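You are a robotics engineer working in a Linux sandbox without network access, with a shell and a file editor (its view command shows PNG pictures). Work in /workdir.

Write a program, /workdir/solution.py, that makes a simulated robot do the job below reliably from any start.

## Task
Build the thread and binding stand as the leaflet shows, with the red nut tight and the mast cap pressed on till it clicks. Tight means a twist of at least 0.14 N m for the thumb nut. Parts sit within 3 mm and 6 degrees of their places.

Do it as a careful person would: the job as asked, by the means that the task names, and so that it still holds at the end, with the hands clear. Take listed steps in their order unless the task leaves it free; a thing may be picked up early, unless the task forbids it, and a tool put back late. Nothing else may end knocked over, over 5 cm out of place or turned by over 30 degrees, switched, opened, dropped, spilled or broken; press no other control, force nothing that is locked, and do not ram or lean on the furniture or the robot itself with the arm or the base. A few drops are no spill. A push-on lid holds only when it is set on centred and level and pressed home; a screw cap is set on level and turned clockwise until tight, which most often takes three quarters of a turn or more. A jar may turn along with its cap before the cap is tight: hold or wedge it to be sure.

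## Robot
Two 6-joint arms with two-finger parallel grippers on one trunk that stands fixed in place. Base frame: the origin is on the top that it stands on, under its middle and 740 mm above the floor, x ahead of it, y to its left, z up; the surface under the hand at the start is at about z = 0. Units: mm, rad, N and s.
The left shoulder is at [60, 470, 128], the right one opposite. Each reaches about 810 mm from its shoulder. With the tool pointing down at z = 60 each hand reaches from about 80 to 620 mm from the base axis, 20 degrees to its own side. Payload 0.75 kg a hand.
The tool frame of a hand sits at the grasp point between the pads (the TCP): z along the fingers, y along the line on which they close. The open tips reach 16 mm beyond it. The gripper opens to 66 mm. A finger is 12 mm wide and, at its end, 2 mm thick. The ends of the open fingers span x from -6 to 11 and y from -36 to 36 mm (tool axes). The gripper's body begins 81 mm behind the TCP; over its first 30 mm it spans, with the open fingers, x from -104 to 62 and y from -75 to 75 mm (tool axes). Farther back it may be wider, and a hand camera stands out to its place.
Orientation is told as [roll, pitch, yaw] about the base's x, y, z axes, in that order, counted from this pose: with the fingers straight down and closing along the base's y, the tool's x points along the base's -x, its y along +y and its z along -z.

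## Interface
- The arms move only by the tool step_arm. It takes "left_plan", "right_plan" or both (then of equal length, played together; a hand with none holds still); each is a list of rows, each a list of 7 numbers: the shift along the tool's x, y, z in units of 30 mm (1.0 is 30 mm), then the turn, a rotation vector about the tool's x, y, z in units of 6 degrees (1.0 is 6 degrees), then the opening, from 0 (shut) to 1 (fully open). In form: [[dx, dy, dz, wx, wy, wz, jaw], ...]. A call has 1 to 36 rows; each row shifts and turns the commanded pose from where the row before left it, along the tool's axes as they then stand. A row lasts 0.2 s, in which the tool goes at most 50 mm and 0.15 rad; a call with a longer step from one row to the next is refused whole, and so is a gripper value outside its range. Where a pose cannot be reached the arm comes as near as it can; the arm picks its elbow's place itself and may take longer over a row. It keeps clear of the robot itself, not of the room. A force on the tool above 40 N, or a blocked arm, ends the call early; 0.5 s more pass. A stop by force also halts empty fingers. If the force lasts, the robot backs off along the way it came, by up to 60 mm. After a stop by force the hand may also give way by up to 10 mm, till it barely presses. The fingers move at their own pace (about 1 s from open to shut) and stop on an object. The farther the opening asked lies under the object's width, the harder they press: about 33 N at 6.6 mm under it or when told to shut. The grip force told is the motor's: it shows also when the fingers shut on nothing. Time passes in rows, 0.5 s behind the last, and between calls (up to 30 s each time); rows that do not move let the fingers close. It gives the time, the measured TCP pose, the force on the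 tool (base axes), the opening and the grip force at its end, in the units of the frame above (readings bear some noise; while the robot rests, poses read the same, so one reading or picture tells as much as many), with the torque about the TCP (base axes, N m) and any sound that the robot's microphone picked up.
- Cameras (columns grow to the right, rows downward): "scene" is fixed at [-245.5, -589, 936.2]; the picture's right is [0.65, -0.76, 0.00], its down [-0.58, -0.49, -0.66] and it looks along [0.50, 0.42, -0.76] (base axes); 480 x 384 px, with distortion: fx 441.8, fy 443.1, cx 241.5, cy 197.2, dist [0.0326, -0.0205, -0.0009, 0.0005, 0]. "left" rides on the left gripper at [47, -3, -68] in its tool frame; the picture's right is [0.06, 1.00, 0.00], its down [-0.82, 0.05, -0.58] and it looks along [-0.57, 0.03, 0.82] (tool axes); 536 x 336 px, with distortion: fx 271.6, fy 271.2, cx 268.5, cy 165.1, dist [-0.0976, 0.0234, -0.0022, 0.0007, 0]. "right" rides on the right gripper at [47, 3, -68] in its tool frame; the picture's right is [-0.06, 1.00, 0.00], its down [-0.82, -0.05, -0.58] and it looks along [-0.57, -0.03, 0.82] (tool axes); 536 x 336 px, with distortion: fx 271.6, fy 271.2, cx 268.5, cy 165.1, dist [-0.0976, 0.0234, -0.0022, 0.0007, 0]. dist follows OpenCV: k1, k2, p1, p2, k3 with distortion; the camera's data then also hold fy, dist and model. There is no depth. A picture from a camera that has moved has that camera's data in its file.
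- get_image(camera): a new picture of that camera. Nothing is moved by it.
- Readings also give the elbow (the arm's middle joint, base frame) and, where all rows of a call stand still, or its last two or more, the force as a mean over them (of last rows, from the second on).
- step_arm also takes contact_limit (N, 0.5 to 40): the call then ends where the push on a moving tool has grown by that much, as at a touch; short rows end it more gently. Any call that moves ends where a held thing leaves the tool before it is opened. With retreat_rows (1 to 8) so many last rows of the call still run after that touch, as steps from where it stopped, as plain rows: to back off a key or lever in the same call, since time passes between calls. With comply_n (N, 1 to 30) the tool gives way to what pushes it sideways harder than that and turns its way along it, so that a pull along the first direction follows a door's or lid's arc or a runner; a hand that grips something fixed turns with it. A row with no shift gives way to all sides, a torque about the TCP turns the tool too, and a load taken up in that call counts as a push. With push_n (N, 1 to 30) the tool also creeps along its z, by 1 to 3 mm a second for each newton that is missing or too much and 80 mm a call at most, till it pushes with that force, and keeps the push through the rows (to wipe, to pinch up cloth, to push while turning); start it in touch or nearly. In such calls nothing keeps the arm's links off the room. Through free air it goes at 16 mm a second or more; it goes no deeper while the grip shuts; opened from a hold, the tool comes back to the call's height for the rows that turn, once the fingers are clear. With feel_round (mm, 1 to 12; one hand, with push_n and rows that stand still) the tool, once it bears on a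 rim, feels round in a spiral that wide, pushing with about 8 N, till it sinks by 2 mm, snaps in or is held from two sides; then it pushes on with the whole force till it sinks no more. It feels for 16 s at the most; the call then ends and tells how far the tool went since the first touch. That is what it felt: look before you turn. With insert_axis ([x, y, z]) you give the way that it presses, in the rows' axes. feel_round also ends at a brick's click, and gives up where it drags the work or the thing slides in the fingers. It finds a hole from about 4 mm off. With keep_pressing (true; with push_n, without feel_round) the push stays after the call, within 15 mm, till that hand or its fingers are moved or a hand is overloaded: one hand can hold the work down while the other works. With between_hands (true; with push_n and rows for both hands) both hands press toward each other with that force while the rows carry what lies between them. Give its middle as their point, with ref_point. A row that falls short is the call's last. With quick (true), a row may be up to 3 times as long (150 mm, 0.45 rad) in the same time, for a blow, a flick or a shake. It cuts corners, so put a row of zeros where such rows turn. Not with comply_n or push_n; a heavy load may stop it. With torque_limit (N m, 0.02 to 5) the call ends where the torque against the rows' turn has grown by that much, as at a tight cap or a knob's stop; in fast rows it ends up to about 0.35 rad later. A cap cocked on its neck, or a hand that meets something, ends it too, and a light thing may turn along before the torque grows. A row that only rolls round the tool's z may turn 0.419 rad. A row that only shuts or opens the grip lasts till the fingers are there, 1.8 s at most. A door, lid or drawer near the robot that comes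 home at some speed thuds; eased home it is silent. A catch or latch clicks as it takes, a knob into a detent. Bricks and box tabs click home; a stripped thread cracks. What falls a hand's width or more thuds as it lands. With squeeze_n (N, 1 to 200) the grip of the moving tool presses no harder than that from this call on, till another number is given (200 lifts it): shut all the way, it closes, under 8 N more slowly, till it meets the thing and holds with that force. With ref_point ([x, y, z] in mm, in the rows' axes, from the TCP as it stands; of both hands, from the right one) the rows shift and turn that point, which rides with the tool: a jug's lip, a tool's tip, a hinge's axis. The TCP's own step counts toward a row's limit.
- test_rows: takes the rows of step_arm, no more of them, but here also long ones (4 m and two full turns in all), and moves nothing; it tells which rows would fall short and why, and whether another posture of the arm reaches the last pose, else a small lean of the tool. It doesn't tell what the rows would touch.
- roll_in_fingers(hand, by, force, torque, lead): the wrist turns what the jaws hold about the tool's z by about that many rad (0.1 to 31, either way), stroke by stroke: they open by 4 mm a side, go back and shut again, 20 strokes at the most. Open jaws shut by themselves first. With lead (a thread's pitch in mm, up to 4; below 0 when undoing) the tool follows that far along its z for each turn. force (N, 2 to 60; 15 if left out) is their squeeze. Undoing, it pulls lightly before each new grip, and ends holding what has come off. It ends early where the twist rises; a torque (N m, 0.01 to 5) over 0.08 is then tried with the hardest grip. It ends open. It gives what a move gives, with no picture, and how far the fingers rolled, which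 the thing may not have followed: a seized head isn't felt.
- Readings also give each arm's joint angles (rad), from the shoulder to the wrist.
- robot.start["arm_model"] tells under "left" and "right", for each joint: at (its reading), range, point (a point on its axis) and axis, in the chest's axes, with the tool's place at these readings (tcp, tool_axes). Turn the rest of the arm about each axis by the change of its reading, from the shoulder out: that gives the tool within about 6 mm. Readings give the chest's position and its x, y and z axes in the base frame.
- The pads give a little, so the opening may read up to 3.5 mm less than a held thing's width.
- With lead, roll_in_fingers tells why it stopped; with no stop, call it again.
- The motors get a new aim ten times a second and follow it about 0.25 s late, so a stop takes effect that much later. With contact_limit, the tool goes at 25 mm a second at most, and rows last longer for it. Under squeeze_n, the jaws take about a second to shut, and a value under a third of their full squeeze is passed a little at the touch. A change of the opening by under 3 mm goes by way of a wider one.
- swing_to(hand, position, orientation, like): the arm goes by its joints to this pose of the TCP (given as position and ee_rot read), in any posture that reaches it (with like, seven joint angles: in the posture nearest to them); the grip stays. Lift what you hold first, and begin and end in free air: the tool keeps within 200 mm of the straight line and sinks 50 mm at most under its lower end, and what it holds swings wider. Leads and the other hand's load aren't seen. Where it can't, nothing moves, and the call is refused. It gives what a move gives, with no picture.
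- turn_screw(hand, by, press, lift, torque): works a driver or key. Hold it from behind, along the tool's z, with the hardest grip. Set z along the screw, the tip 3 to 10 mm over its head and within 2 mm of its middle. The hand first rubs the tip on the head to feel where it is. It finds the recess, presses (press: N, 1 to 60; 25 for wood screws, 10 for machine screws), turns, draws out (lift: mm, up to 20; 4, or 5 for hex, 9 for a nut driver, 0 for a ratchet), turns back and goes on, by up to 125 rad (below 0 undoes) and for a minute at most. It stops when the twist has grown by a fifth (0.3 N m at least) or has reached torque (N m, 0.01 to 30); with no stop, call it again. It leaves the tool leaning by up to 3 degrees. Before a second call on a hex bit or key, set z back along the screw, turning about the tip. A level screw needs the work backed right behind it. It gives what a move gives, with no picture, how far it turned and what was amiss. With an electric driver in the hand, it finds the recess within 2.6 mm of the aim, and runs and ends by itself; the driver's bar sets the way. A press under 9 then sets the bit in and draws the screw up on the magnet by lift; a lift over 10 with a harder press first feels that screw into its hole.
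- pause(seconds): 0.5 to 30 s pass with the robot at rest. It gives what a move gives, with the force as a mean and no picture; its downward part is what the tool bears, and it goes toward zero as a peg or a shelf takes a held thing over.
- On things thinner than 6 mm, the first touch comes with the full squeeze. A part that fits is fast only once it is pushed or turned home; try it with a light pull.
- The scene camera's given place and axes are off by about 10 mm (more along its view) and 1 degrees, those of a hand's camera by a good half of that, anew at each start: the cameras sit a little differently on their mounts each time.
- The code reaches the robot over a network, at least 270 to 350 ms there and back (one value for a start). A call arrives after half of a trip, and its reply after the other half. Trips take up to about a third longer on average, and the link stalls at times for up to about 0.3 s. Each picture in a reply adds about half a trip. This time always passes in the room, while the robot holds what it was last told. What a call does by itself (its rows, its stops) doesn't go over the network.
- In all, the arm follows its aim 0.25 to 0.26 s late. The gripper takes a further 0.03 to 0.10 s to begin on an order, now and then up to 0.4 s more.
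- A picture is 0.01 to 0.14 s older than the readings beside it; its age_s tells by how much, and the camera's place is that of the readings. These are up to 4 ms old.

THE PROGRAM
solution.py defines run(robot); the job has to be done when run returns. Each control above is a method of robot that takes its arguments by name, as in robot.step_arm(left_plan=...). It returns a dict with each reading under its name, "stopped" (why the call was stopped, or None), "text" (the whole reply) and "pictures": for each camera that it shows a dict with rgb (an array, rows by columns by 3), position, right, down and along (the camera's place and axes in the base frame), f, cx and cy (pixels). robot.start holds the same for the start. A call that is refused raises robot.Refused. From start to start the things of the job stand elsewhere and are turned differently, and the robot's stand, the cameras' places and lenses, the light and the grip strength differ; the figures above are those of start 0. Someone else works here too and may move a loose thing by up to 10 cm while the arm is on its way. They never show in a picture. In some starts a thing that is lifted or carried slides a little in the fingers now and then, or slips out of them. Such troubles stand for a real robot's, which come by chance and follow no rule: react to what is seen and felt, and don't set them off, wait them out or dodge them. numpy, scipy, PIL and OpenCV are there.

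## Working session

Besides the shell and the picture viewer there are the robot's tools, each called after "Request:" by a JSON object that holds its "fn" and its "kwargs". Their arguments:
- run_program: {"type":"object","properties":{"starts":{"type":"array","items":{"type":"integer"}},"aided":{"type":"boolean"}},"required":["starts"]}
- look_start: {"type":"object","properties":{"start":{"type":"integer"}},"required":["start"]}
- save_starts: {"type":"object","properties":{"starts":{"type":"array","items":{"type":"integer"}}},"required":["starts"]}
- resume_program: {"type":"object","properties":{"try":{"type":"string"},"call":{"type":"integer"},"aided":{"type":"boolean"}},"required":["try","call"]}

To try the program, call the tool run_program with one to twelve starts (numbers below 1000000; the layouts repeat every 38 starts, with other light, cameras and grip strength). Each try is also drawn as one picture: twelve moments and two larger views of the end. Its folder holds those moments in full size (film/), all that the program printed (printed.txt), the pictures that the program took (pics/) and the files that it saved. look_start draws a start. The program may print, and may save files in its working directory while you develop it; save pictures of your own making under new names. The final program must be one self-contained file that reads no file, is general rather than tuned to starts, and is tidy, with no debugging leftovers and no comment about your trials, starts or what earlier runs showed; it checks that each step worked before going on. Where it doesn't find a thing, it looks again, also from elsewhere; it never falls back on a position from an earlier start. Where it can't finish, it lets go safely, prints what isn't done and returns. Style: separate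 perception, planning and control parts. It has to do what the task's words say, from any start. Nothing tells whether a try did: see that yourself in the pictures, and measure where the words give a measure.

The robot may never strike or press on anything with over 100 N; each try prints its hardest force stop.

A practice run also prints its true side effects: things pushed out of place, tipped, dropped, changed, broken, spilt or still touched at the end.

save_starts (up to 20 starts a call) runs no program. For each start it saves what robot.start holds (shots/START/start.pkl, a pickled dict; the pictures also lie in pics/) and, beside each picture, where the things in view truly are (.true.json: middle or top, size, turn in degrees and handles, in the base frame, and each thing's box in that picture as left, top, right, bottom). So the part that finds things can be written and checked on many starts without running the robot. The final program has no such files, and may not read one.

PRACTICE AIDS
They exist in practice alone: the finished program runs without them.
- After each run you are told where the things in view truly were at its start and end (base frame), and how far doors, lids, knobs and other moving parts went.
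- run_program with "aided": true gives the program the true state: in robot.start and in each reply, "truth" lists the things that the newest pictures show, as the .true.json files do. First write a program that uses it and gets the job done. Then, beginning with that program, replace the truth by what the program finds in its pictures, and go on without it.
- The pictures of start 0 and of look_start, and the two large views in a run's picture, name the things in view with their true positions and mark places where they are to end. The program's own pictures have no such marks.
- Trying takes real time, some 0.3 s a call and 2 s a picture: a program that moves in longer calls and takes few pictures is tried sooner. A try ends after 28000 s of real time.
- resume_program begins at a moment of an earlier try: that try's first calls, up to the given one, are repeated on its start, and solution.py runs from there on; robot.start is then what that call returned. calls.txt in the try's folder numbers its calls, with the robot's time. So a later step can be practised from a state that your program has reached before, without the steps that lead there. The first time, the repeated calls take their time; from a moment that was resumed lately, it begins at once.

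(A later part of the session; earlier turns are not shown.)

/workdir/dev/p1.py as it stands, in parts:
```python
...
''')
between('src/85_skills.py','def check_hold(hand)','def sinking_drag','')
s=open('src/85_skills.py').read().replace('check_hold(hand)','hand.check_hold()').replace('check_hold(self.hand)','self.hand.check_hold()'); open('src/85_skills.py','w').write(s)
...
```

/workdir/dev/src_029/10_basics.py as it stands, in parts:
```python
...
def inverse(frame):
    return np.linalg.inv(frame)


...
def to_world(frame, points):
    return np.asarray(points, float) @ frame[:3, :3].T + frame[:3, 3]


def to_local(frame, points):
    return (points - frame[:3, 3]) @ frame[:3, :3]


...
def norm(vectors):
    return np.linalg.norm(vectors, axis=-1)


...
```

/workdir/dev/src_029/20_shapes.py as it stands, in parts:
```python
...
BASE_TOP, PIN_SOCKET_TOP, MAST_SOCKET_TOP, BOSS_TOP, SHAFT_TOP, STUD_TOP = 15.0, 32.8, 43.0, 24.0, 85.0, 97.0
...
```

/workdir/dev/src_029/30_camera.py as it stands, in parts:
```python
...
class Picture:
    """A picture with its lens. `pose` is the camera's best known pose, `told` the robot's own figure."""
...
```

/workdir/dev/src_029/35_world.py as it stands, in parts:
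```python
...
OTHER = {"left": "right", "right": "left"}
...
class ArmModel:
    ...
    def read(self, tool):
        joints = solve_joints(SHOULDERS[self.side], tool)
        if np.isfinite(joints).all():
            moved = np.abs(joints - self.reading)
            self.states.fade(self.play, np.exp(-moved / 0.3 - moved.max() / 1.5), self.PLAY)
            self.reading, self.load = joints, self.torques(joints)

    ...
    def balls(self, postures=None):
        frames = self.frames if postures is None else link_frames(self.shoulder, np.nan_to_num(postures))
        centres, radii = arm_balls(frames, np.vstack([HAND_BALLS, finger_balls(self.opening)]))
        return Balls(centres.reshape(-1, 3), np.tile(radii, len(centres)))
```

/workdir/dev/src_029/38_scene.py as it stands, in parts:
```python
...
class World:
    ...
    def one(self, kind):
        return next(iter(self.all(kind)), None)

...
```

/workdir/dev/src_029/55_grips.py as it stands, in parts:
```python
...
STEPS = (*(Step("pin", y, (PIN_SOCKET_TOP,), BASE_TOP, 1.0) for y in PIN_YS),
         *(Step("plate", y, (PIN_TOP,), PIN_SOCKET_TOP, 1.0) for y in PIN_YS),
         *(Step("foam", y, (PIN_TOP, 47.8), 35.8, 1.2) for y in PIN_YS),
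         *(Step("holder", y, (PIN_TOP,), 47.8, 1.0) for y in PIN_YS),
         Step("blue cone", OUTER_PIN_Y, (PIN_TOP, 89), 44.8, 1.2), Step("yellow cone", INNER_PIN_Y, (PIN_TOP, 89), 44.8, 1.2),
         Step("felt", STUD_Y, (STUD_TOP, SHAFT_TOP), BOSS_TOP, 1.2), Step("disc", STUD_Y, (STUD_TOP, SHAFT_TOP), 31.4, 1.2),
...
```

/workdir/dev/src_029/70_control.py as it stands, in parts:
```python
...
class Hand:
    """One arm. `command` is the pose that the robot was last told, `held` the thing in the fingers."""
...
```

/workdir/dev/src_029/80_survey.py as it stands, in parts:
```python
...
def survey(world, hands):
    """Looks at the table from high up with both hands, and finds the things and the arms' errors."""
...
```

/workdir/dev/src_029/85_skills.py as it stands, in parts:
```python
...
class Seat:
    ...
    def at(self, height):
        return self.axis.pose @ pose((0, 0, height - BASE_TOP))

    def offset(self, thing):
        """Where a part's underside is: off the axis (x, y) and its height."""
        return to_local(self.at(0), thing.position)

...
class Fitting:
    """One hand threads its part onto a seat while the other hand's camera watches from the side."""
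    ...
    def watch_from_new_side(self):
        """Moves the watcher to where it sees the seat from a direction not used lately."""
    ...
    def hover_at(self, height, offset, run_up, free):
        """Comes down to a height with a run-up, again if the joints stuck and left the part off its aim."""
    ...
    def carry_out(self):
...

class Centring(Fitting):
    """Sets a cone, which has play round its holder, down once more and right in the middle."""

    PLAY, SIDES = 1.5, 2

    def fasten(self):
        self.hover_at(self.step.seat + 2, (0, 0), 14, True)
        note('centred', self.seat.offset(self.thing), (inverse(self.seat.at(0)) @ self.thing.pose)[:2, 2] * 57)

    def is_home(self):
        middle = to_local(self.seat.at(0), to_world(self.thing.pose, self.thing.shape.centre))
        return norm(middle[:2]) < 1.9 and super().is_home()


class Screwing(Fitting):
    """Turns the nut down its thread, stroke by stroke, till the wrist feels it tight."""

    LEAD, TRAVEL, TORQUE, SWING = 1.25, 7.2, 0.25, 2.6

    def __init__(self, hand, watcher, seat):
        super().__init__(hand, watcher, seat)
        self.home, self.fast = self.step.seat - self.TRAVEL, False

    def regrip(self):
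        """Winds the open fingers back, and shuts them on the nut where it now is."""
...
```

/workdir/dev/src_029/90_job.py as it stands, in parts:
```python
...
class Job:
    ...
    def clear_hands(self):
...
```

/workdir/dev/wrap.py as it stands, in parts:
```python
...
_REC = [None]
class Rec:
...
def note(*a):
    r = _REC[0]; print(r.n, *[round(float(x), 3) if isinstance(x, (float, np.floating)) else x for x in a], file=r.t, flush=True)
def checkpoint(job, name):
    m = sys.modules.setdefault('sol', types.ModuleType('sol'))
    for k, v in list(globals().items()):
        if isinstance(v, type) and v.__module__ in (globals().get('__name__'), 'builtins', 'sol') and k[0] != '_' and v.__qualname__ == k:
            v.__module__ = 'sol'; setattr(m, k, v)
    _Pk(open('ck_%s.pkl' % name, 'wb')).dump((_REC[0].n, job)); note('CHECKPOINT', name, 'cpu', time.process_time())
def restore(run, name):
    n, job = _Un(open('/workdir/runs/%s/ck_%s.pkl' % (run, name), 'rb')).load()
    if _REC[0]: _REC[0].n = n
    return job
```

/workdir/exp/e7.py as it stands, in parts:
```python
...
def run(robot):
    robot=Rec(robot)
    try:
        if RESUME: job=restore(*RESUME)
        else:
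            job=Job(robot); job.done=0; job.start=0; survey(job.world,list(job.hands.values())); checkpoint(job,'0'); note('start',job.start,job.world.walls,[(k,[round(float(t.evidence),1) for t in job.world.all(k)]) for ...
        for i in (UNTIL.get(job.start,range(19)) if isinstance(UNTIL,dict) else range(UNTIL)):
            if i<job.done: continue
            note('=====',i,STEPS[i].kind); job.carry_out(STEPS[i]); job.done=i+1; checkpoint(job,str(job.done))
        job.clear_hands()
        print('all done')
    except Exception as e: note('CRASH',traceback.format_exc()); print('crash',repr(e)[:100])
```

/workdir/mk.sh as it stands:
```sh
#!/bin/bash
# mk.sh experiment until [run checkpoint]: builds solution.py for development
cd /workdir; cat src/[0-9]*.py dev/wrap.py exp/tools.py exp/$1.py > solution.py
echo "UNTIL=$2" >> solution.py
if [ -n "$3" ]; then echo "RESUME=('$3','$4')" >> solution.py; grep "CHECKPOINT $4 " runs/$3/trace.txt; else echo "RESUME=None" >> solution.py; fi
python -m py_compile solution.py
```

```bash
cd /workdir; cat src/35_world.py; sed -n 1,60p src/55_grips.py; cat src/58_views.py; f=$(ls shots/*/pics/*scene.true.json | head -1); head -c 500 $f
```

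```text
# ======================================================================================
# Perception 2: one Kalman filter for the arms' reading errors and the poses of all things
# ======================================================================================

SHOULDERS = {"left": np.array([60.0, 470.0, 128.0]), "right": np.array([60.0, -470.0, 128.0])}
OTHER = {"left": "right", "right": "left"}


def tool_reading(reply, side):
    return pose(reply[side + "_position"], Rotation.from_euler("xyz", reply[side + "_ee_rot"]).as_matrix() @ TOOL_DOWN)


class Filter:
    def __init__(self):
        self.mean, self.spread = np.zeros(0), np.zeros((0, 0))

    def add(self, deviations):
        part = slice(len(self.mean), len(self.mean) + len(deviations))
        self.mean = np.pad(self.mean, (0, len(deviations)))
        self.spread = np.pad(self.spread, (0, len(deviations)))
        self.forget(part, deviations)
        return part

    def forget(self, part, deviations):
        self.spread[part, :] = self.spread[:, part] = 0
        self.loosen(part, deviations)

    def loosen(self, part, deviations):
        self.spread[part, part] += np.diag(np.square(deviations))

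    def fade(self, part, kept, deviations):
        """Lets states drift back toward zero with the given standing deviations."""
        self.mean[part] *= kept
        self.spread[part, :] *= kept[:, None]
        self.spread[:, part] *= kept
        self.loosen(part, deviations * np.sqrt(1 - kept ** 2))

    def measure(self, rates, weight, pull):
        """Takes in a measurement in information form; rates tell how the states change it."""
        cross = self.spread @ rates.T
        gain = cross @ np.linalg.inv(np.eye(len(weight)) + weight @ rates @ cross)
        self.mean = self.mean + gain @ pull
        self.spread = self.spread - gain @ weight @ cross.T
        self.spread = (self.spread + self.spread.T) / 2


class Body:
    """Something with a pose that hangs, with six error states, on a parent (None: the table)."""

    def __init__(self, states, parent, local, deviations):
        self.states, self.part = states, states.add(deviations)
        self.parent, self.anchor = parent, local

    def hang(self, parent, local, deviations):
        self.parent, self.anchor = parent, local
        self.states.mean[self.part] = 0
        self.states.forget(self.part, deviations)

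    def pass_to(self, parent, deviations):
        """Changes the parent where the body stands, and keeps what is known about it."""
        where, rates = self.pose, self.rates()
        self.parent, self.anchor = parent, (where if parent is None else inverse(parent.pose) @ where)
        self.states.mean[self.part] = 0
        change = np.eye(len(self.states.mean))
        change[self.part] = np.linalg.solve(self.rates()[:, self.part], rates - (parent.rates() if parent else 0))
        self.states.spread = change @ self.states.spread @ change.T
        self.states.loosen(self.part, deviations)

    def shake(self, frame, deviations):
        """Allows that the body has moved by so much along and about the axes of a frame."""
        twists = twist_at(-frame[:3, 3]) @ np.kron(np.eye(2), frame[:3, :3]) * deviations
        errors = np.linalg.solve(self.rates()[:, self.part], twists)
        self.states.spread[self.part, self.part] += errors @ errors.T

    def move_to(self, frame):
        """Puts the body at a pose and leaves the doubt about it as it is."""
        self.anchor = inverse(self.parent.pose) @ frame if self.parent else frame
        self.states.mean[self.part] = 0

    @property
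    def local(self):
        error = self.states.mean[self.part]
        return self.anchor @ pose(error[:3], turn(error[3:]))

    @property
    def pose(self):
        return self.parent.pose @ self.local if self.parent else self.local

    @property
    def position(self):
        return self.pose[:3, 3]

    def rates(self):
        """Twist of the body per unit of each state."""
        rates = self.parent.rates() if self.parent else np.zeros((6, len(self.states.mean)))
        where = self.pose
        axes = where[:3, :3] @ turn(-self.states.mean[self.part][3:])
        rates[:, self.part] = twist_at(-where[:3, 3]) @ np.kron(np.eye(2), axes)
        return rates


class ArmModel:
    """Where an arm truly is: its readings plus joint offsets, flex under weight, play and a shifted foot."""

    OFFSETS = np.array([0.012, 0.008, 0.007, 0.04, 0.03, 0.045])
    FLEX = np.array([1e-4, 0.0015, 0.002, 0.005, 0.004, 0.004])
    PLAY = np.array([0.0012, 0.0012, 0.0018, 0.004, 0.004, 0.004])

    def __init__(self, states, side, reply):
        self.states, self.side = states, side
        self.offsets, self.flex, self.play = (states.add(d) for d in (self.OFFSETS, self.FLEX, self.PLAY))
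        self.foot = states.add([6, 4, 3])
        states.mean[self.flex][4] = -0.005
        self.reading = solve_joints(SHOULDERS[side], tool_reading(reply, side))
        self.load = self.torques(self.reading)
        self.cache = (None, None)
        self.mount = inverse(tool_reading(reply, side)) @ Picture(side, reply["pictures"][side]).told
        self.camera = Body(states, self, self.mount, [4, 4.5, 7.5, 0.008, 0.008, 0.007])
        self.opening, self.angles = reply[side + "_opening"], reply[side + "_joint angles"]

    def torques(self, joints, push=0.0):
        return joint_loads(link_frames(SHOULDERS[self.side], joints), push)

    def read(self, tool):
        joints = solve_joints(SHOULDERS[self.side], tool)
        if np.isfinite(joints).all():
            moved = np.abs(joints - self.reading)
            self.states.fade(self.play, np.exp(-moved / 0.3 - moved.max() / 1.5), self.PLAY)
            self.reading, self.load = joints, self.torques(joints)

    def errors(self, load):
        mean = self.states.mean
        return mean[self.offsets] + mean[self.play] + mean[self.flex] * load

    @property
    def joints(self):
        return self.reading + self.errors(self.load)

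    @property
    def shoulder(self):
        return SHOULDERS[self.side] + self.states.mean[self.foot]

    @property
    def frames(self):
        shoulder, joints = self.shoulder, self.joints
        key = (*shoulder, *joints)
        if key != self.cache[0]:
            self.cache = (key, link_frames(shoulder, joints))
        return self.cache[1]

    @property
    def pose(self):
        return self.frames[6]

    def rates(self):
        rates, twists = np.zeros((6, len(self.states.mean))), joint_twists(self.frames)
        rates[:, self.offsets] = rates[:, self.play] = twists
        rates[:, self.flex] = twists * self.load
        rates[:3, self.foot] = np.eye(3)
        return rates

    def balls(self, postures=None):
        frames = self.frames if postures is None else link_frames(self.shoulder, np.nan_to_num(postures))
        centres, radii = arm_balls(frames, np.vstack([HAND_BALLS, finger_balls(self.opening)]))
        return Balls(centres.reshape(-1, 3), np.tile(radii, len(centres)))


# ======================================================================================
# Planning 2: the leaflet's steps, and how and with which hand to take each part
# ======================================================================================

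# A part goes on the upright axis at y along the base. Heights are those of its underside: it can
# catch at the gates and ends at its seat. The slack is how far off the axis it still slips in.
Step = namedtuple("Step", "kind y gates seat slack")
PIN_YS, PIN_TOP = (OUTER_PIN_Y, INNER_PIN_Y), BASE_TOP + PIN_LENGTH
MAST_TOP = BASE_TOP + MAST_LENGTH
STEPS = (*(Step("pin", y, (PIN_SOCKET_TOP,), BASE_TOP, 1.0) for y in PIN_YS),
         *(Step("plate", y, (PIN_TOP,), PIN_SOCKET_TOP, 1.0) for y in PIN_YS),
         *(Step("foam", y, (PIN_TOP, 47.8), 35.8, 1.2) for y in PIN_YS),
         *(Step("holder", y, (PIN_TOP,), 47.8, 1.0) for y in PIN_YS),
         Step("blue cone", OUTER_PIN_Y, (PIN_TOP, 89), 44.8, 1.2), Step("yellow cone", INNER_PIN_Y, (PIN_TOP, 89), 44.8, 1.2),
         Step("felt", STUD_Y, (STUD_TOP, SHAFT_TOP), BOSS_TOP, 1.2), Step("disc", STUD_Y, (STUD_TOP, SHAFT_TOP), 31.4, 1.2),
         Step("roll", STUD_Y, (STUD_TOP, 46.3), 35.3, 1.6), Step("disc", STUD_Y, (STUD_TOP, SHAFT_TOP), 56.9, 1.2),
         Step("collar", STUD_Y, (STUD_TOP, SHAFT_TOP), 72, 1.2), Step("nut", STUD_Y, (STUD_TOP,), 92.3, 1.0),
         Step("mast", MAST_Y, (MAST_SOCKET_TOP,), BASE_TOP, 1.0),
         Step("guide", MAST_Y, (MAST_TOP, BASE_TOP + MAST_NECK), BASE_TOP + MAST_SHOULDER, 1.0),
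         Step("cap", MAST_Y, (MAST_TOP,), 253, 1.0))

# width between the fingers, heights of the fingertips on the part, usable leans (degrees)
Grip = namedtuple("Grip", "width heights leans")
LEANS = (0, 10, 20, 30, 40, -15, -30)
GRIPS = {
    "pin": Grip(8, (40, 50, 60), (0, 15, 30, 40, 50, -15, -25)),
    "plate": Grip(21.8, (5.5,), LEANS), "foam": Grip(57.8, (2,), LEANS), "holder": Grip(28, (16,), LEANS),
    "blue cone": Grip(52, (85,), (*LEANS, 50)), "yellow cone": Grip(52, (85,), (*LEANS, 50)),
    "felt": Grip(40, (2,), LEANS), "disc": Grip(35.8, (6.5,), LEANS), "roll": Grip(28.5, (12.5,), (0, 10, 20, -15)),
    "collar": Grip(24, (4,), LEANS), "nut": Grip(31.6, (5,), LEANS),
    "mast": Grip(12, (170, 190, 210), (0, 10, 20, 30, 40, 50, -15)),
    "guide": Grip(19.6, (3,), (*LEANS, 50)), "cap": Grip(17.6, (4,), (*LEANS, 50))}
SYMMETRY = {"mast": 4, "guide": 2}          # all other parts are round
LYING, LYING_LEANS = math.radians(55), (45, -45, 60, -60, 75, -75)
HOVER, OVERHEAD = 55.0, 22.0
ROLL_WALL, ROLL_CANT = 33.75, math.radians(8)
Carry = namedtuple("Carry", "merit side thing grip")


def spins(kind):
    """The turns about its own axis that leave a part looking the same."""
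    count = SYMMETRY.get(kind, 24)
    return pose(rotation=about(2, np.arange(count) * 2 * np.pi / count))


def jaw_opening(kind):
    return min(GRIPS[kind].width + 16, FULL_OPENING)


def leaving_opening(kind):
    return min(GRIPS[kind].width + (5 if kind == "roll" else 10), FULL_OPENING)


def grip_poses(kind, lying):
    """(cost, pose of the tool in the part's frame) for the ways to hold a part, apart from their spins.
    The roll is pinched by its wall, with the hand canted away from the stud that will pass through it.
    A part that lies on its side is taken aslant, with the fingertips past its axis."""
    balls = HAND_BALLS + (0, 0, 0, 5)


# ======================================================================================
# Planning 3: where to look from
# ======================================================================================

CAMERA_LEAN, OFF_AXIS = math.radians(35), math.radians(12)
SIDE_VIEW = {"dips": (18, 28, 40, 52), "distances": (150, 185, 230, 290, 370)}
TOP_VIEW = {"dips": (58, 68, 80), "distances": (270, 330, 400)}


def vantages(world, side, points, subjects, dips, distances, avoid=(), keep_off=()):
    """Tool poses, best first, from which a hand's camera sees the points past everything but the subjects.
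    Sight lines along the directions in `avoid` add little and rank low; `keep_off` are poses
    that the other hand must stay free to take."""
    heading, dip, distance = (grid.ravel() for grid in np.meshgrid(
        np.radians(np.arange(0, 360, 15)), np.radians(dips), distances))
    sights = np.c_[np.cos(dip) * np.cos(heading), np.cos(dip) * np.sin(heading), -np.sin(dip)]
    eyes = points.mean(axis=0) - sights * distance[:, None]
    rotations = tool_rotation(heading, np.pi / 2 - dip + OFF_AXIS - CAMERA_LEAN)
    tools = pose(eyes - rotations @ world.arms[side].mount[:3, 3], rotations)
    space = Space(world, side, FULL_OPENING)
    other = world.arms[OTHER[side]]
    standing = space.other
    space.other = other.balls([other.joints, *(solve_joints(other.shoulder, tool) for tool in keep_off)])
    joints = solve_joints(space.shoulder, tools)
    valid = np.flatnonzero(joint_room(joints) > 0.08)
    valid = valid[space.clearance(joints[valid]) > ROUTE_MARGIN + 4] if len(valid) else valid
    merit = -distance / 120 - dip - 0.15 * (np.abs(joints[:, 5]) + 2 * np.abs(joints[:, 3]))
    for direction in avoid:
        likeness = sights @ direction / np.cos(dip)
        merit -= 2 * likeness ** 2 + 0.6 * likeness * (not subjects)
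    blockers = [(thing.shape, thing.pose) for thing in world.solid_things() if thing not in subjects]
    blockers += [*world.fixtures, (standing, np.eye(4))]
    clutter = [(shape, frame) for shape, frame in blockers[:-1] if subjects and shape.high[2] > 60]
    valid, ranked = valid[np.argsort(-merit[valid])], []
    for i in valid[:60]:
        hidden = np.any([shape.hides(to_local(frame, points), to_local(frame, eyes[i]), margin=-0.5)
                         for shape, frame in blockers], axis=0)
        backed_by = np.any([0 * hidden] + [shape.hides(to_local(frame, points), to_local(frame, eyes[i]), -8, (-3.0, 0.0))
                                           for shape, frame in clutter], axis=0)
        ranked.append((merit[i] - 5 * hidden.mean() - 1.2 * backed_by.mean(), tools[i]))
        if merit[i] <= max(option[0] for option in ranked):
            break
    return [tool for _, tool in sorted(ranked, key=lambda option: -option[0])]
{"time_s": 0.0, "things": [{"name": "spool pin", "centre": [405.0, 90.0, 56.0], "size": [8.0, 8.0, 100.0], "yaw": -90.0, "tilt": 0, "foot_top_z": [6.0, 106.0], "box": [200, 146, 205, 166]}, {"name": "cone plate", "centre": [97.0, 271.0, 8.0], "size": [92.0, 90.0, 15.0], "yaw": -28.0, "tilt": 0, "foot_top_z": [0.0, 15.0], "box": [63, 192, 97, 218]}, {"name": "foam ring", "centre": [257.0, 233.0, 5.0], "size": [58.0, 58.0, 9.0], "yaw": 45.0, "tilt": 0, "foot_top_z": [0.0, 9.0], "box": [123, 170, 1
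```

```bash
cd /workdir; cat src/30_camera.py; cat exp/e8.py
```

```text
# ======================================================================================
# Perception 1: pictures, and fitting a shape's edges to them
# ======================================================================================

def grown(mask, pixels):
    return cv2.dilate(mask, cv2.getStructuringElement(cv2.MORPH_ELLIPSE, (2 * pixels + 1,) * 2))


class Picture:
    """A picture with its lens. `pose` is the camera's best known pose, `told` the robot's own figure."""

    def __init__(self, camera, data, opening=0.0, other_arm=None):
        self.camera, self.opening, self.other_arm, self.fits = camera, opening, other_arm, []
        self.focal = np.array([data["f"], data.get("fy", data["f"])])
        self.middle = np.array([data["cx"], data["cy"]])
        self.lens = np.array(data.get("dist", np.zeros(5)), float)
        axes = Rotation.from_matrix(np.array([data["right"], data["down"], data["along"]], float).T)
        self.told = self.pose = self.tool = pose(data["position"], axes.as_matrix())
        image = cv2.GaussianBlur(np.asarray(data["rgb"], np.float32), (0, 0), 0.6)
        self.size = np.array(image.shape[1::-1])
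        bright = image.reshape(-1, 3)[::7]
        bright = bright[bright.min(axis=1) >= np.percentile(bright.min(axis=1), 70)]
        self.image = image * (200 / np.maximum(np.median(bright, axis=0), 60))
        self.blocked = np.zeros(image.shape[:2], np.uint8)      # the pixels that the fingers take up
        self.free = self.blocked == 0                           # the pixels that nothing known accounts for

    @property
    @lru_cache(maxsize=1)
    def shades(self):
        red, green, blue = np.log(self.image + 8).transpose(2, 0, 1)
        return np.stack([red - green, blue - green, np.log((self.image.mean(axis=2) + 8) / 208)], axis=-1)

    @property
    @lru_cache(maxsize=1)
    def structure(self):
        smooth = cv2.GaussianBlur(self.image, (0, 0), 0.9)
        across, down = (cv2.Sobel(smooth, -1, i, 1 - i) / 8 for i in (1, 0))
        return np.stack([(a * b).mean(axis=2) for a, b in ((across, across), (across, down), (down, down))], axis=-1)

    @property
    def eye(self):
        return self.pose[:3, 3]

    def pixels(self, local):
        depth = np.maximum(local[..., 2], 5)
        x, y = np.clip(local[..., 0] / depth, -1.6, 1.6), np.clip(local[..., 1] / depth, -1.2, 1.2)
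        k1, k2, p1, p2, k3 = self.lens
        r2 = x * x + y * y
        gain = 1 + r2 * (k1 + r2 * (k2 + r2 * k3))
        return self.middle + self.focal * np.stack([x * gain + 2 * p1 * x * y + p2 * (r2 + 2 * x * x),
                                                    y * gain + p1 * (r2 + 2 * y * y) + 2 * p2 * x * y], axis=-1)

    def project(self, points):
        return self.pixels(to_local(self.pose, points))

    def slopes(self, points):
        """Pixels, and their change per mm along the base axes: (n, 2) and (n, 2, 3)."""
        pixels = self.project(points)
        return pixels, np.stack([(self.project(points + 0.01 * axis) - pixels) * 100 for axis in np.eye(3)], axis=-1)

    def rays(self, pixels):
        matrix = np.array([[self.focal[0], 0, self.middle[0]], [0, self.focal[1], self.middle[1]], [0, 0, 1]])
        flat = cv2.undistortPoints(np.array(pixels, float).reshape(-1, 1, 2), matrix, self.lens)[:, 0]
        return np.c_[flat, np.ones(len(flat))] @ self.pose[:3, :3].T

    def at_height(self, pixels, z):
        """Where the pixels' rays meet a level plane; NaN for rays that do not."""
        rays = self.rays(pixels)
        reach = (z - self.eye[2]) / np.where(np.abs(rays[:, 2]) < 1e-6, np.nan, rays[:, 2])
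        return self.eye + rays * np.where(reach > 0, reach, np.nan)[:, None]

    def mask_where(self, test):
        """A coarse mask of the pixels whose rays pass a test."""
        pixels = np.stack(np.meshgrid(*(np.arange(1.5, size, 4) for size in self.size)), axis=-1)
        return cv2.resize(np.uint8(test(self.rays(pixels))).reshape(pixels.shape[:2]), self.size, interpolation=cv2.INTER_NEAREST)

    def screened(self, solids):
        """The pixels taken up by large solids, which may reach behind the camera."""
        return grown(self.mask_where(lambda rays: np.any(
            [shape.hides(to_local(frame, self.eye + 1500 * rays), to_local(frame, self.eye), -3)
             for shape, frame in solids], axis=0)), 3)

    def shows(self, points, masked=True, border=4):
        local = to_local(self.pose, points)
        pixels = self.pixels(local)
        inside = ((pixels >= border) & (pixels <= self.size - 1 - border)).all(axis=-1) & (local[..., 2] > 25)
        spots = np.rint(pixels * inside[..., None]).astype(int)
        return inside & (self.blocked[spots[..., 1], spots[..., 0]] * masked == 0)

    def spans_gap(self, points, directions):
        """Which edge points run across the gap between the fingers, where these cannot hide them."""
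        local = to_local(self.tool, points)
        return ((np.abs(local[:, 1]) < self.opening / 2 + 1) & (local[:, 2] < PAD[2])
                & (np.abs(directions @ self.tool[:3, 1]) > 0.4))

    def silhouette(self, hulls, frame):
        mask = np.zeros_like(self.blocked)
        for hull in hulls:
            local = to_local(self.pose, to_world(frame, hull))
            if local[:, 2].max() > 10:
                corners = np.rint(self.pixels(local) * 8).astype(np.int32)
                cv2.fillConvexPoly(mask, cv2.convexHull(corners), 1, shift=3)
        return mask

    def block_fingers(self, tool, margin):
        self.tool = tool
        hulls = [hull for corners in FINGER_HULLS for hull in finger_places(corners, self.opening)]
        shares = np.linspace(0, 1, 8)[:, None, None, None]
        hulls = [(hull[:, None] * shares + hull * (1 - shares)).reshape(-1, 3) for hull in hulls]
        self.blocked |= grown(self.silhouette(hulls, tool), margin)

    def arm_silhouette(self):
        mask = np.zeros_like(self.blocked)
        local = to_local(self.pose, self.other_arm.centres)
        for centre, pixel, radius in zip(local, self.pixels(local), self.other_arm.radii):
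            if centre[2] > radius:
                cv2.circle(mask, np.rint(pixel).astype(int).tolist(), int(1.25 * (radius + 2) * self.focal[0] / centre[2]), 1, -1)
        return mask

    def edge_quality(self, pixels, normals, masked):
        """How well the picture has an edge across each normal; clutter counts as nothing."""
        spots = np.clip(np.rint(pixels).astype(int), 0, self.size - 1)
        xx, xy, yy = np.moveaxis(self.structure[spots[..., 1], spots[..., 0]], -1, 0)
        across = normals[..., 0] ** 2 * xx + 2 * normals[..., 0] * normals[..., 1] * xy + normals[..., 1] ** 2 * yy
        excess = np.sqrt(np.maximum(across, 0)) - 1.5 * np.sqrt(np.maximum(xx + yy - across, 0))
        return np.tanh(excess / 5) * (self.blocked[spots[..., 1], spots[..., 0]] * masked == 0)

    def nearest_edges(self, pixels, normals, reach):
        """Offset along each normal to the best edge within reach, and its contrast per pixel."""
        steps = np.arange(-reach - 1, reach + 1.01, 0.5)
        profile = 0
        for side in (-0.8, 0, 0.8):
            spots = (pixels + side * normals[:, ::-1] * (1, -1))[:, None] + steps[:, None] * normals[:, None]
            profile = profile + cv2.remap(self.image, spots.astype(np.float32), None, cv2.INTER_CUBIC,
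                                          borderMode=cv2.BORDER_REPLICATE) / 3
        slope, steps = norm(profile[:, 2:] - profile[:, :-2]) / math.sqrt(3), steps[1:-1]
        peaks = (slope[:, 1:-1] >= slope[:, :-2]) & (slope[:, 1:-1] > slope[:, 2:])
        merit = peaks * np.sqrt(slope[:, 1:-1]) * np.exp(-0.5 * (steps[1:-1] / (0.6 * reach)) ** 2)
        rows, best = np.arange(len(pixels)), merit.argmax(axis=1) + 1
        before, peak, after = (slope[rows, best + i] for i in (-1, 0, 1))
        offsets = steps[best] + 0.25 * (before - after) / np.minimum(before - 2 * peak + after, -1e-6)
        found = merit.max(axis=1) > 0
        return np.where(found, offsets, 0), np.where(found, peak, 0)


class Fit:
    """Fits a shape to a picture's edges. `spread` is the covariance of its pose relative to the camera
    (shift of its origin, then turn, in base axes); `blockers` are (shape, pose) that may hide it."""

    def __init__(self, picture, shape, frame, spread, blockers=()):
        self.picture, self.shape, self.start, self.spread = picture, shape, frame, spread
        self.blockers = [(solid, where) for solid, where in blockers if self.may_hide(solid, where)]
        self.blockers.append((picture.other_arm, np.eye(4)))
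        self.change = np.zeros(6)
        self.support, self.match, self.surprise = 0.0, 0.0, 0.0
        self.trace()

    @property
    def frame(self):
        return pose(self.start[:3, 3] + self.change[:3], turn(self.change[3:]) @ self.start[:3, :3])

    def may_hide(self, solid, where):
        sights = [to_world(frame, shape.centre) - self.picture.eye
                  for shape, frame in ((self.shape, self.start), (solid, where))]
        near, far = norm(sights[0]), norm(sights[1])
        apart = math.acos(np.clip(sights[0] @ sights[1] / near / far, -1, 1))
        return apart < 1.5 * (self.shape.radius / near + solid.radius / far) + 0.05

    def trace(self):
        """Works out which edge points should show."""
        picture, frame = self.picture, self.frame
        eye = to_local(frame, picture.eye)
        local, directions = self.shape.outline(eye, min(2.5 / picture.focal[0], 0.2 * self.shape.radius / norm(eye)))
        points = to_world(frame, local)
        between = picture.spans_gap(points, directions @ frame[:3, :3].T)
        keep = picture.shows(points, ~between)
        for solid, where in self.blockers:
            keep[keep] = ~solid.hides(to_local(where, points[keep]), to_local(where, picture.eye), margin=-0.5)
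        self.share = keep.sum() / max(len(keep), 1)
        self.local, self.directions, self.between = local[keep], directions[keep], between[keep]

    def linearise(self):
        """Pixels and normals of the edge points, and each pixel's change with the pose: (n, 2, 6)."""
        frame = self.frame
        points = to_world(frame, self.local)
        pixels, slopes = self.picture.slopes(points)
        tangents = np.einsum("nij,nj->ni", slopes, self.directions @ frame[:3, :3].T)
        normals = tangents[:, ::-1] * (-1, 1) / (norm(tangents)[:, None] + 1e-9)
        return pixels, normals, np.concatenate([slopes, np.cross((points - frame[:3, 3])[:, None], slopes)], axis=-1)

    def seek(self):
        """Moves the outline in its three least certain ways to where it meets the edges best."""
        stride = max(1, len(self.local) // 120)
        pixels, normals, rates, masked = (values[::stride] for values in (*self.linearise(), ~self.between))
        variances, axes = np.linalg.eigh(self.spread)
        root = axes * np.sqrt(np.maximum(variances, 0))
        rows = np.einsum("ni,nij->nj", normals, rates)
        ways = root @ np.linalg.svd(rows @ root, full_matrices=False)[2][:3].T
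        swings = np.percentile(np.abs(rows @ ways), 95, axis=0) + 1e-6
        reach = np.minimum(3.5 * swings, 50)
        if reach.max() < 2.5:
            return
        step = 1.3
        while np.prod(2 * (reach // step) + 1) > 12000:
            step *= 1.15
        grid = np.stack(np.meshgrid(*(np.arange(-count, count + 1) * step / swing
                                      for count, swing in zip(reach // step, swings))), axis=-1).reshape(-1, 3)
        grid = grid[norm(grid) < 3.7]
        moved = pixels + (grid @ (rates @ ways).reshape(-1, 3).T).reshape(len(grid), -1, 2)
        merit = self.picture.edge_quality(moved, normals, masked).mean(axis=1) - 0.012 * norm(grid) ** 2
        self.change = self.change + ways @ grid[merit.argmax()]
        self.trace()

    def refine(self, reaches=(3, 2, 1.5)):
        """Gauss-Newton on the nearest edges. Leaves the measurement as `weight` and `pull`."""
        for reach in reaches:
            if len(self.local) < 10:
                return False
            pixels, normals, _ = self.linearise()
            offsets, contrast = self.picture.nearest_edges(pixels, normals, reach)
            targets = pixels + offsets[:, None] * normals
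            trust = np.clip((contrast - 1.5) / 10, 0, 1) * 3 / reach ** 2
            for _ in range(3):
                pixels, _, rates = self.linearise()
                misses = ((targets - pixels) * normals).sum(axis=1)
                rows = np.einsum("ni,nij->nj", normals, rates)
                weights = trust / (1 + (misses / (0.35 * reach)) ** 2)
                self.weight = rows.T @ (rows * weights[:, None])
                self.pull = rows.T @ (weights * (misses + rows @ self.change))
                self.change = self.spread @ np.linalg.solve(np.eye(6) + self.weight @ self.spread, self.pull)
            if reach > 2:
                self.trace()
        self.support = float(np.mean((np.abs(misses) < 0.9) & (contrast > 2.5)))
        self.match = float(np.mean(np.exp(-(misses / 0.8) ** 2) * np.tanh(contrast / 5)))
        self.surprise = float(self.change @ np.linalg.solve(self.spread + 1e-9 * np.eye(6), self.change))
        return True


def fit_to_all(pictures, shape, frame, loose, blockers):
    """Fits a pose to the edges in all pictures; returns how well they bear it out, and the pose.
    `loose` tells how far the shape's middle may be off along and about the base axes."""
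    blur = np.diag(np.square([0.5] * 3 + [0.005] * 3))
    for share, reaches in ((1, (6, 4)), (0.7, (4, 3)), (0.4, (3, 2)), (0.2, (2, 1.5))):
        carry = twist_at(-frame[:3, :3] @ shape.centre)
        spread = carry @ np.diag(np.square(share * np.array(loose))) @ carry.T
        fits = [Fit(picture, shape, frame, spread + blur, blockers) for picture in pictures]
        fits = [fit for fit in fits if fit.refine(reaches)]
        terms = sum((np.linalg.solve(np.eye(6) + fit.weight @ blur, np.c_[fit.weight, fit.pull]) for fit in fits),
                    np.zeros((6, 7)))
        change = spread @ np.linalg.solve(np.eye(6) + terms[:, :6] @ spread, terms[:, 6])
        frame = pose(frame[:3, 3] + change[:3], turn(change[3:]) @ frame[:3, :3])
    return sum(fit.match * fit.share for fit in fits) / (0.4 + sum(fit.share for fit in fits)), frame
def which(robot):
    k=np.r_[robot.start['left_position'],robot.start['right_position']]
    return min(range(38),key=lambda s:(lambda d:norm(np.r_[d['left_position'],d['right_position']]-k))(pickle.load(open(f'/workdir/shots/{s}/start.pkl','rb'))))
def run(robot):
    robot=Rec(robot)
    try:
        if RESUME: job=restore(*RESUME)
        else:
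            job=Job(robot); job.start=which(robot); survey(job.world,list(job.hands.values())); checkpoint(job,'0'); note('start',job.start,job.world.walls,[(k,[round(t.evidence,1) for t in job.world.all(k)]) for k in SHAPES if job.world.all(k)])
        for i in UNTIL[job.start]:
            if i<job.done: continue
            note('=====',i,STEPS[i].kind); job.carry_out(STEPS[i]); job.done=i+1; checkpoint(job,str(job.done))
    except Exception as e: note('CRASH',traceback.format_exc()); print('crash',repr(e)[:100])
```

```bash
cd /workdir; sed -n 1,30p dev/lib.py; grep -n "def \|^class " src/38_scene.py; sed -n '/^class World/,/def find_rack/p' src/38_scene.py | head -230
```

```text
import glob,pickle,json,sys,time
sys.path.insert(0,'/workdir')
for f in sorted(glob.glob('/workdir/src/[0-9]*.py')): exec(compile(open(f).read(),f,'exec'))
from mont import mont
np.set_printoptions(precision=2,suppress=True,linewidth=200)
KIND={'spool pin':'pin','cone plate':'plate','foam ring':'foam','cone holder':'holder','blue thread cone':'blue cone','yellow thread cone':'yellow cone','felt brake ring':'felt','reel disc':'disc','small binding roll':'roll','brass collar':'collar','square mast':'mast','guide arm':'guide'}
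def truth(s): return [(KIND[t['name']],np.array([*t['centre'][:2],t['foot_top_z'][0]]),np.radians(t['yaw']+90)) for t in json.load(open(f'/workdir/shots/{s%38}/pics/000_scene.true.json'))['things']]
def load(run): return pickle.load(open(f'/workdir/runs/{run}/log.pkl','rb'))
def overlay(pic,fits,k=2):
    im=cv2.resize(np.clip(pic.image,0,255).astype(np.uint8)[...,::-1],None,fx=k,fy=k,interpolation=cv2.INTER_CUBIC)
    for c in cv2.findContours(pic.blocked,cv2.RETR_LIST,cv2.CHAIN_APPROX_NONE)[0]: cv2.polylines(im,[c*k],True,(0,200,0))
    for f,ok,label in fits:
        if not len(f.local): continue
        U=pic.project(to_world(f.frame,f.local))
        for u in U: cv2.circle(im,tuple(((u+.5)*k*16-8).astype(int)),9,(255,0,255) if ok else (0,0,255),-1,cv2.LINE_AA,4)
        cv2.putText(im,label,tuple((U.mean(0)*k+[8,-8]).astype(int)),0,.4,(255,0,0),1)
    return im
def pics_of(log):
    out=[]
    for r in log:
        if 'left_opening' in r and 'right_opening' in r: last=r
        for h,d in r['pictures'].items():
            if h!='scene': out.append(Picture(h,d,last[h+'_opening'],arm_at(last,OTHER[h])))
    return out
def show(pic,k=1): return overlay(pic,[(f,ok,'%s %.2f %.0f'%(n,f.support,f.surprise)) for f,ok,n in pic.fits],k)
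def stream(path):
    f=open(path,'rb')
    while 1:
        try: yield pickle.load(f)
        except EOFError: return
27:def colour_mask(picture, kind):
34:def stands_out(picture, kind, frame, free):
44:def votes(pictures, merit_of, points, frames):
57:def resting(kind, across):
62:class Thing(Body):
66:    def __init__(self, states, kind, parent, local, deviations, place="table"):
71:    def is_glimpse(self):
75:class World:
76:    def __init__(self, start):
85:    def add(self, kind, parent, local, deviations, place="table"):
89:    def all(self, kind, *places):
94:    def one(self, kind):
97:    def loose(self, kind):
102:    def misses(self, kind):
105:    def solid_things(self):
108:    def blockers(self):
111:    def screens(self):
115:    def forget(self, thing):
120:    def add_fallen(self, kind, frame):
128:    def detail_base(self):
136:    def grasp(self, thing, arm, grip):
148:    def disturb(self, base, pole):
154:    def relative_spread(self, body, other, point):
158:    def prepare(self, picture, body, shape):
171:    def accept(self, fit, rates, floor):
176:    def calibrate_fingers(self, pictures):
191:    def aim(self, picture):
198:    def track(self, picture, thing, least=0.55):
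217:    def regain(self, picture, thing):
229:    def track_held(self, picture, thing):
261:    def track_all(self, picture, things, subjects, leeway):
271:    def memento(self):
274:    def recall(self, mean, spread, details):
279:    def match_up(self, picture, subjects):
282:        def plainness(thing):
302:    def absorb(self, picture, subjects=()):
317:    def is_gone(self, picture, thing):
325:    def discover(self, picture, kind, free):
351:    def cover(picture, shape, frame, merit):
368:    def confirm(self, picture, kind, frame, free):
392:    def find_walls(self, pictures):
408:    def find_leaflet(self, pictures):
429:    def find_rack(self, pictures):
458:    def add_to_rack(self, kind, y):
462:    def find_in_rack(self, kind, pictures):
class World:
    def __init__(self, start):
        self.states = Filter()
        self.arms = {side: ArmModel(self.states, side, start) for side in SHOULDERS}
        self.things, self.racked = [], list(RACKED)
        self.trial = Body(self.states, None, np.eye(4), np.zeros(6))
        self.last_seen, self.walls, self.bumps = {}, list(NEAREST_WALLS), {side: [] for side in SHOULDERS}
        self.fixtures = [(SHAPES["arm foot"], pose((*shoulder[:2], 0))) for shoulder in SHOULDERS.values()]
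        self.fixtures.append((SHAPES["post"], pose()))

    def add(self, kind, parent, local, deviations, place="table"):
        self.things.append(Thing(self.states, kind, parent, local, deviations, place))
        return self.things[-1]

    def all(self, kind, *places):
        """The things of a kind, the best attested first."""
        found = [thing for thing in self.things if thing.kind == kind and (not places or thing.place in places)]
        return sorted(found, key=lambda thing: -thing.evidence)

    def one(self, kind):
        return next(iter(self.all(kind)), None)

    def loose(self, kind):
        """The well attested parts of a kind that are still to be taken."""
        things = [thing for thing in self.all(kind, "table", "rack") if not thing.is_glimpse]
        return things[:COUNTS.get(kind, 1)]

    def misses(self, kind):
        return len(self.loose(kind) + self.all(kind, "hand", "seat", "stand")) < COUNTS.get(kind, 1)

    def solid_things(self):
        return [thing for thing in self.things if thing.evidence > 0.7 or thing.place != "table" or thing.kind not in COLOURS]

    def blockers(self):
        return [(thing.shape, thing.pose) for thing in self.solid_things()] + self.fixtures

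    def screens(self):
        """The large things that hide parts of the table."""
        return [(thing.shape, thing.pose) for thing in self.all("leaflet")] + self.fixtures

    def forget(self, thing):
        """Drops a thing, with all that stands on it."""
        self.last_seen[thing.kind] = thing.position
        self.things = [other for other in self.things if thing not in (other, other.parent)]

    def add_fallen(self, kind, frame):
        """Adds a part in any pose, in place of what has been glimpsed there."""
        self.things = [thing for thing in self.things if not (
            thing.is_glimpse and SHAPES[kind].distance(to_local(frame, thing.position[None]))[0] < thing.shape.high[0] + 10)]
        tilt = min(0.04, 1.5 / SHAPES[kind].radius)
        self.add(kind, None, frame, [1.5, 1.5, 4 if kind in POLES else 1.5,
                                     tilt, tilt, 0.03 if kind in TURN_MATTERS else 1e-5]).evidence = ATTESTED

    def detail_base(self):
        """From now on the sockets and the stud are measured each by itself."""
        base = self.one("base")
        self.things = [thing for thing in self.things if thing.kind != "base" or thing is base]
        base.shape, base.place = SHAPES["deck"], "stand"
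        for kind, y in FITTINGS:
            self.add(kind, base, pose((0, y, BASE_TOP)), [0.25, 0.25, 0.1, 0.002, 0.002, 0.002], "stand")

    def grasp(self, thing, arm, grip):
        """Hangs a thing on the hand whose fingers have just shut on it and drawn it to their middle."""
        if thing.place == "rack":
            self.racked.remove(min(self.racked, key=lambda pole: abs(pole[1] - thing.local[1, 3])))
        tips = to_world(thing.pose @ grip, PAD)
        thing.pass_to(arm, [0.3, 0.3, 0.2, 0.006, 0.006, 0.006])
        thing.place = "hand"
        thing.shake(arm.pose @ pose(PAD), [0, 5, 0, 0.01, 0, 0])
        rates = arm.pose[:3, 1] @ self.relative_spread(thing, arm, tips)[0][:3]
        weight = np.array([[1 / 0.4 ** 2]])
        self.states.measure(rates[None], weight, -weight[0] * to_local(arm.pose, tips)[1])

    def disturb(self, base, pole):
        """Allows that the base has crept, and that a pole has rocked in its socket."""
        self.states.loosen(base.part, resting("base", 0.05) * np.array([1, 1, 0, 0, 0, 1]))
        if pole:
            pole.shake(pole.pose @ pose((0, 0, 10)), [0, 0, 0, 0.002, 0.002, 0])

    def relative_spread(self, body, other, point):
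        rates = twist_at(point) @ (body.rates() - other.rates())
        return rates, rates @ self.states.spread @ rates.T

    def prepare(self, picture, body, shape):
        """A fit for a body, with the rates of its measurement and the doubt that no picture removes."""
        camera = self.arms[picture.camera].camera
        picture.pose, frame = camera.pose, body.pose
        rates, spread = self.relative_spread(body, camera, frame[:3, 3])
        sight = to_world(frame, shape.centre) - picture.eye
        floor = np.diag([(0.03 + 0.0005 * norm(sight)) ** 2] * 3 + [0.003 ** 2] * 3)
        floor[:3, :3] += 0.005 ** 2 * np.outer(sight, sight) + (shape is SHAPES["deck"]) * 0.6 ** 2 * np.eye(3)
        carry = twist_at(frame[:3, 3] - to_world(frame, shape.centre))
        floor = carry @ floor @ carry.T
        blockers = [(thing.shape, thing.pose) for thing in self.things if thing is not body]
        return Fit(picture, shape, frame, spread + floor, blockers), rates, floor

    def accept(self, fit, rates, floor):
        damping = np.linalg.inv(np.eye(6) + fit.weight @ floor)
        self.states.measure(rates, damping @ fit.weight, damping @ fit.pull)
        fit.picture.pose = self.arms[fit.picture.camera].camera.pose

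    def calibrate_fingers(self, pictures):
        """Places a camera relative to its fingers, the one thing that is dark in all its pictures of an opening."""
        picture = copy(pictures[0])
        picture.image = np.clip(np.max([each.image for each in pictures], axis=0), 80, 150)
        self.aim(picture)
        arm, picture.blocked[:] = self.arms[picture.camera], 0
        rates, spread = self.relative_spread(arm, arm.camera, arm.pose[:3, 3])
        floor = np.diag(np.square([0.2, 0.2, 0.3, 0.003, 0.003, 0.003]))
        fit = Fit(picture, jaws_shape(picture.opening), arm.pose, spread + floor)
        fit.seek()
        good = fit.refine((14, 9, 6, 4, 3, 2, 1.5)) and fit.support > 0.6 and fit.surprise < 40
        picture.fits.append((fit, good, "fingers"))
        if good:
            self.accept(fit, rates, floor)

    def aim(self, picture):
        """Sets the camera's arm to its posture in the picture and marks what the robot itself hides."""
        arm = self.arms[picture.camera]
        arm.read(picture.told @ inverse(arm.mount))
        picture.pose, picture.blocked[:] = arm.camera.pose, 0
        picture.block_fingers(arm.pose, 4)

    def track(self, picture, thing, least=0.55):
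        """Measures a known thing. True if it is there, False if it should show but does not fit, else None."""
        if thing.kind == "leaflet" or norm(thing.position - picture.eye) > (750 if thing.kind == "base" else 600):
            return None
        if thing.place == "hand":
            return self.track_held(picture, thing)
        fit, rates, floor = self.prepare(picture, thing, thing.shape)
        if len(fit.local) < 16 or (fit.share < 0.3 and thing.place == "table" and thing.kind in COLOURS.keys() - {"base"}):
            return None
        fit.seek()
        good = fit.refine() and fit.support > least and fit.surprise < 25
        if good and thing.place == "table" and thing.kind in COLOURS and thing.evidence < ATTESTED:
            good = stands_out(picture, thing.kind, fit.frame, picture.blocked == 0)
        picture.fits.append((fit, good, thing.kind))
        if good:
            self.accept(fit, rates, floor)
            thing.evidence += fit.support * fit.share
        return good

    def regain(self, picture, thing):
        """Tries again on a thing that did not fit, allowing that it was nudged and that the arm is further off."""
        spread, root = self.states.spread.copy(), thing.parent or thing
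        self.states.loosen(root.part, resting(root.kind, 5))
        self.states.loosen(self.arms[picture.camera].play, 1.5 * ArmModel.PLAY)
        if thing.kind in POLES:
            thing.shake(thing.pose, [0, 0, 0, 0.015, 0.015, 0])
        good = self.track(picture, thing, 0.68)
        if not good:
            self.states.spread = spread
        return bool(good)

    def track_held(self, picture, thing):
        """Measures a thing in the fingers, where it may have slid or swung about the fingertips."""
        tips = thing.parent.pose @ pose(PAD - (0, 0, 2))
        known, spread = thing.pose, self.states.spread.copy()
        slips, trials = [(0, 0, HELD_CREEP)], []
        if thing.kind != "pin" or thing.parent.side != picture.camera:         # its own hand sees a pin end on
            slips += [(swing, 0, HELD_SLIDE) for swing in sorted(0.15 * np.arange(-5, 6), key=abs)]
            slips += [(0, slide, HELD_SLIDE) for slide in range(5, 31, 5) if thing.kind in POLES]
        for tried, (swing, slide, doubt) in enumerate(slips, 1):
            self.states.spread = spread.copy()
            thing.move_to(tips @ pose(rotation=about(1, swing)) @ inverse(tips) @ known @ pose(-slide * UP))
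            thing.shake(tips, doubt)
            fit, rates, floor = self.prepare(picture, thing, thing.shape)
            if len(fit.local) >= 16:
                fit.seek()
                if fit.refine():
                    merit = fit.match - 0.004 * fit.surprise - 0.04 * (tried > 1) - 0.1 * abs(swing) - 0.002 * slide
                    trials.append((merit, fit, rates, floor, self.states.spread))
            if tried == 2 and (not trials or max(trial[1].support for trial in trials) > 0.7):
                break
        self.states.spread = spread
        thing.move_to(known)
        if not trials:
            return None
        _, fit, rates, floor, spread = max(trials, key=lambda trial: trial[0])
        picture.fits.append((fit, fit.support > 0.55, thing.kind))
        if fit.support > 0.55:
            self.states.spread = spread
            thing.move_to(fit.start)
            self.accept(fit, rates, floor)
        return fit.support > 0.55

    def track_all(self, picture, things, subjects, leeway):
        """Measures things in turn, with more leeway for the arm's play; returns the verdict on each."""
        self.states.loosen(self.arms[picture.camera].play, leeway * ArmModel.PLAY)
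        verdicts = {}
        for thing in things:
            verdicts[thing] = self.track(picture, thing)
            if verdicts[thing] is False and thing in subjects and thing.place != "hand":
                verdicts[thing] = self.regain(picture, thing)
        return verdicts

    def memento(self):
        return self.states.mean.copy(), self.states.spread.copy(), [(thing.anchor, thing.evidence) for thing in self.things]

    def recall(self, mean, spread, details):
        self.states.mean, self.states.spread = mean.copy(), spread.copy()
        for thing, detail in zip(self.things, details):
            thing.anchor, thing.evidence = detail

    def match_up(self, picture, subjects):
        """Measures all known things, the plainest first. If several do not fit, the first ones may have
        misled the rest, so the misfits are tried in the lead."""
        def plainness(thing):
            share = picture.shows(to_world(thing.pose, np.vstack(thing.shape.hulls))).mean()
            return (thing.place != "hand", thing.kind not in POLES,
                    share ** 1.5 * min(thing.shape.radius / norm(thing.position - picture.eye), 0.1))

        order, before = sorted(self.things, key=plainness, reverse=True), self.memento()
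        certain = [thing for thing in order if thing.place != "table" or thing.evidence >= ATTESTED]
        verdicts, best = self.track_all(picture, order, subjects, 0), self.memento()
        for lead in [thing for thing in certain if verdicts[thing] is False][:4]:
            if sum(verdicts[thing] is False for thing in certain) < 3:
                break
            self.recall(*before)
            others = self.track_all(picture, [lead, *(thing for thing in order if thing is not lead)], subjects, 2)
            note('   retry', lead.kind, sum(map(bool, verdicts.values())), sum(map(bool, others.values())))
            if sum(map(bool, others.values())) > sum(map(bool, verdicts.values())) + 1:
                verdicts, best = others, self.memento()
        self.recall(*best)
        picture.pose = self.arms[picture.camera].camera.pose
        return verdicts

    def absorb(self, picture, subjects=()):
        """Updates everything that a picture shows; returns the things that were measured."""
        self.aim(picture)
```

```bash
cd /workdir; python - <<'E'
p='src/85_skills.py'; s=open(p).read()
a=s[s.index('class Centring(Fitting):'):s.index('class Screwing(Fitting):')]
b='''class Centring(Fitting):
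    """Sets a cone, which has play round its holder, down once more and right in the middle."""

    PLAY, SIDES = 1.5, 2

    def off_centre(self):
        """How far the cone's middle is from over the foot of its pin."""
        middle = to_world(self.thing.pose, self.thing.shape.centre)
        return norm((middle - self.seat.at(PIN_SOCKET_TOP)[:3, 3])[:2])

    def fasten(self):
        self.watch_from_new_side()
        for attempt in range(6):
            self.hover_at(self.step.seat + 2, (0, 0), 14, True)
            self.observe()
            note('centred', self.seat.offset(self.thing), (inverse(self.seat.at(0)) @ self.thing.pose)[:2, 2] * 57, self.off_centre())
            if self.off_centre() < 0.6 + 0.1 * attempt:
                break

    def is_home(self):
        return self.off_centre() < 1.7 and super().is_home()


'''
open(p,'w').write(s.replace(a,b))
E
cat > exp/e12.py <<'E'
_picture=Hand.picture
TRUTH=[None]; CUR=[None]
def picture(self):
    r=self.robot.get_image(camera=self.side); TRUTH[0]=r.get('truth')
    return Picture(self.side, r["pictures"][self.side], self.model.opening, self.world.arms[OTHER[self.side]].balls())
Hand.picture=picture
_obs=Fitting.observe
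def observe(self):
    seen=_obs(self)
    if 'cone' in self.step.kind:
        T=TRUTH[0]; T=T.get('things',T) if isinstance(T,dict) else T
        try: t=[x for x in T if x['name']==self.step.kind.replace(' ',' thread ')]
        except Exception: t=[]; note('truth?',str(T)[:300])
        b=self.seat.base.pose; th=self.thing; o=np.array([0,self.step.y,0])
        rec=dict(n=_REC[0].n,kind=self.step.kind,place=th.place,seen=th in seen,true=t and t[0]['centre'],tilt=t and t[0]['tilt'],mid=to_local(b,to_world(th.pose,th.shape.centre))-o,foot=to_local(b,th.position)-o,
            pin33=to_local(b,self.seat.at(33)[:3,3])-o,pin105=to_local(b,self.seat.at(105)[:3,3])-o,eye=to_local(b,self.watcher.model.camera.position)-o,tool=(inverse(b)@self.hand.pose),side=self.hand.side,open=self.hand.model.opening)
        pickle.dump(rec,open('cones.pkl','ab'))
        note('CONE',rec['place'],rec['seen'],'true',rec['true'],rec['tilt'],'mid',rec['mid'],'foot',rec['foot'],'pin',rec['pin33'][:2],rec['pin105'][:2],'eye',rec['eye'].round())
    return seen
Fitting.observe=observe
def run(robot):
    robot=Rec(robot)
    try:
        if RESUME: job=restore(*RESUME)
        else:
            job=Job(robot); job.done=0; survey(job.world,list(job.hands.values())); checkpoint(job,'0')
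        for i in range(UNTIL):
            if i<job.done: continue
            note('=====',i,STEPS[i].kind); job.carry_out(STEPS[i])
            if i in (8,9):
                for k in range(2):
                    note('===== again'); job.world.one(STEPS[i].kind).place='seat'; job.carry_out(STEPS[i])
            job.done=i+1; checkpoint(job,str(job.done))
        job.clear_hands()
        print('all done')
    except Exception as e: note('CRASH',traceback.format_exc()); print('crash',repr(e)[:100])
E
./mk.sh e12 10
```

```text
(no output)
```

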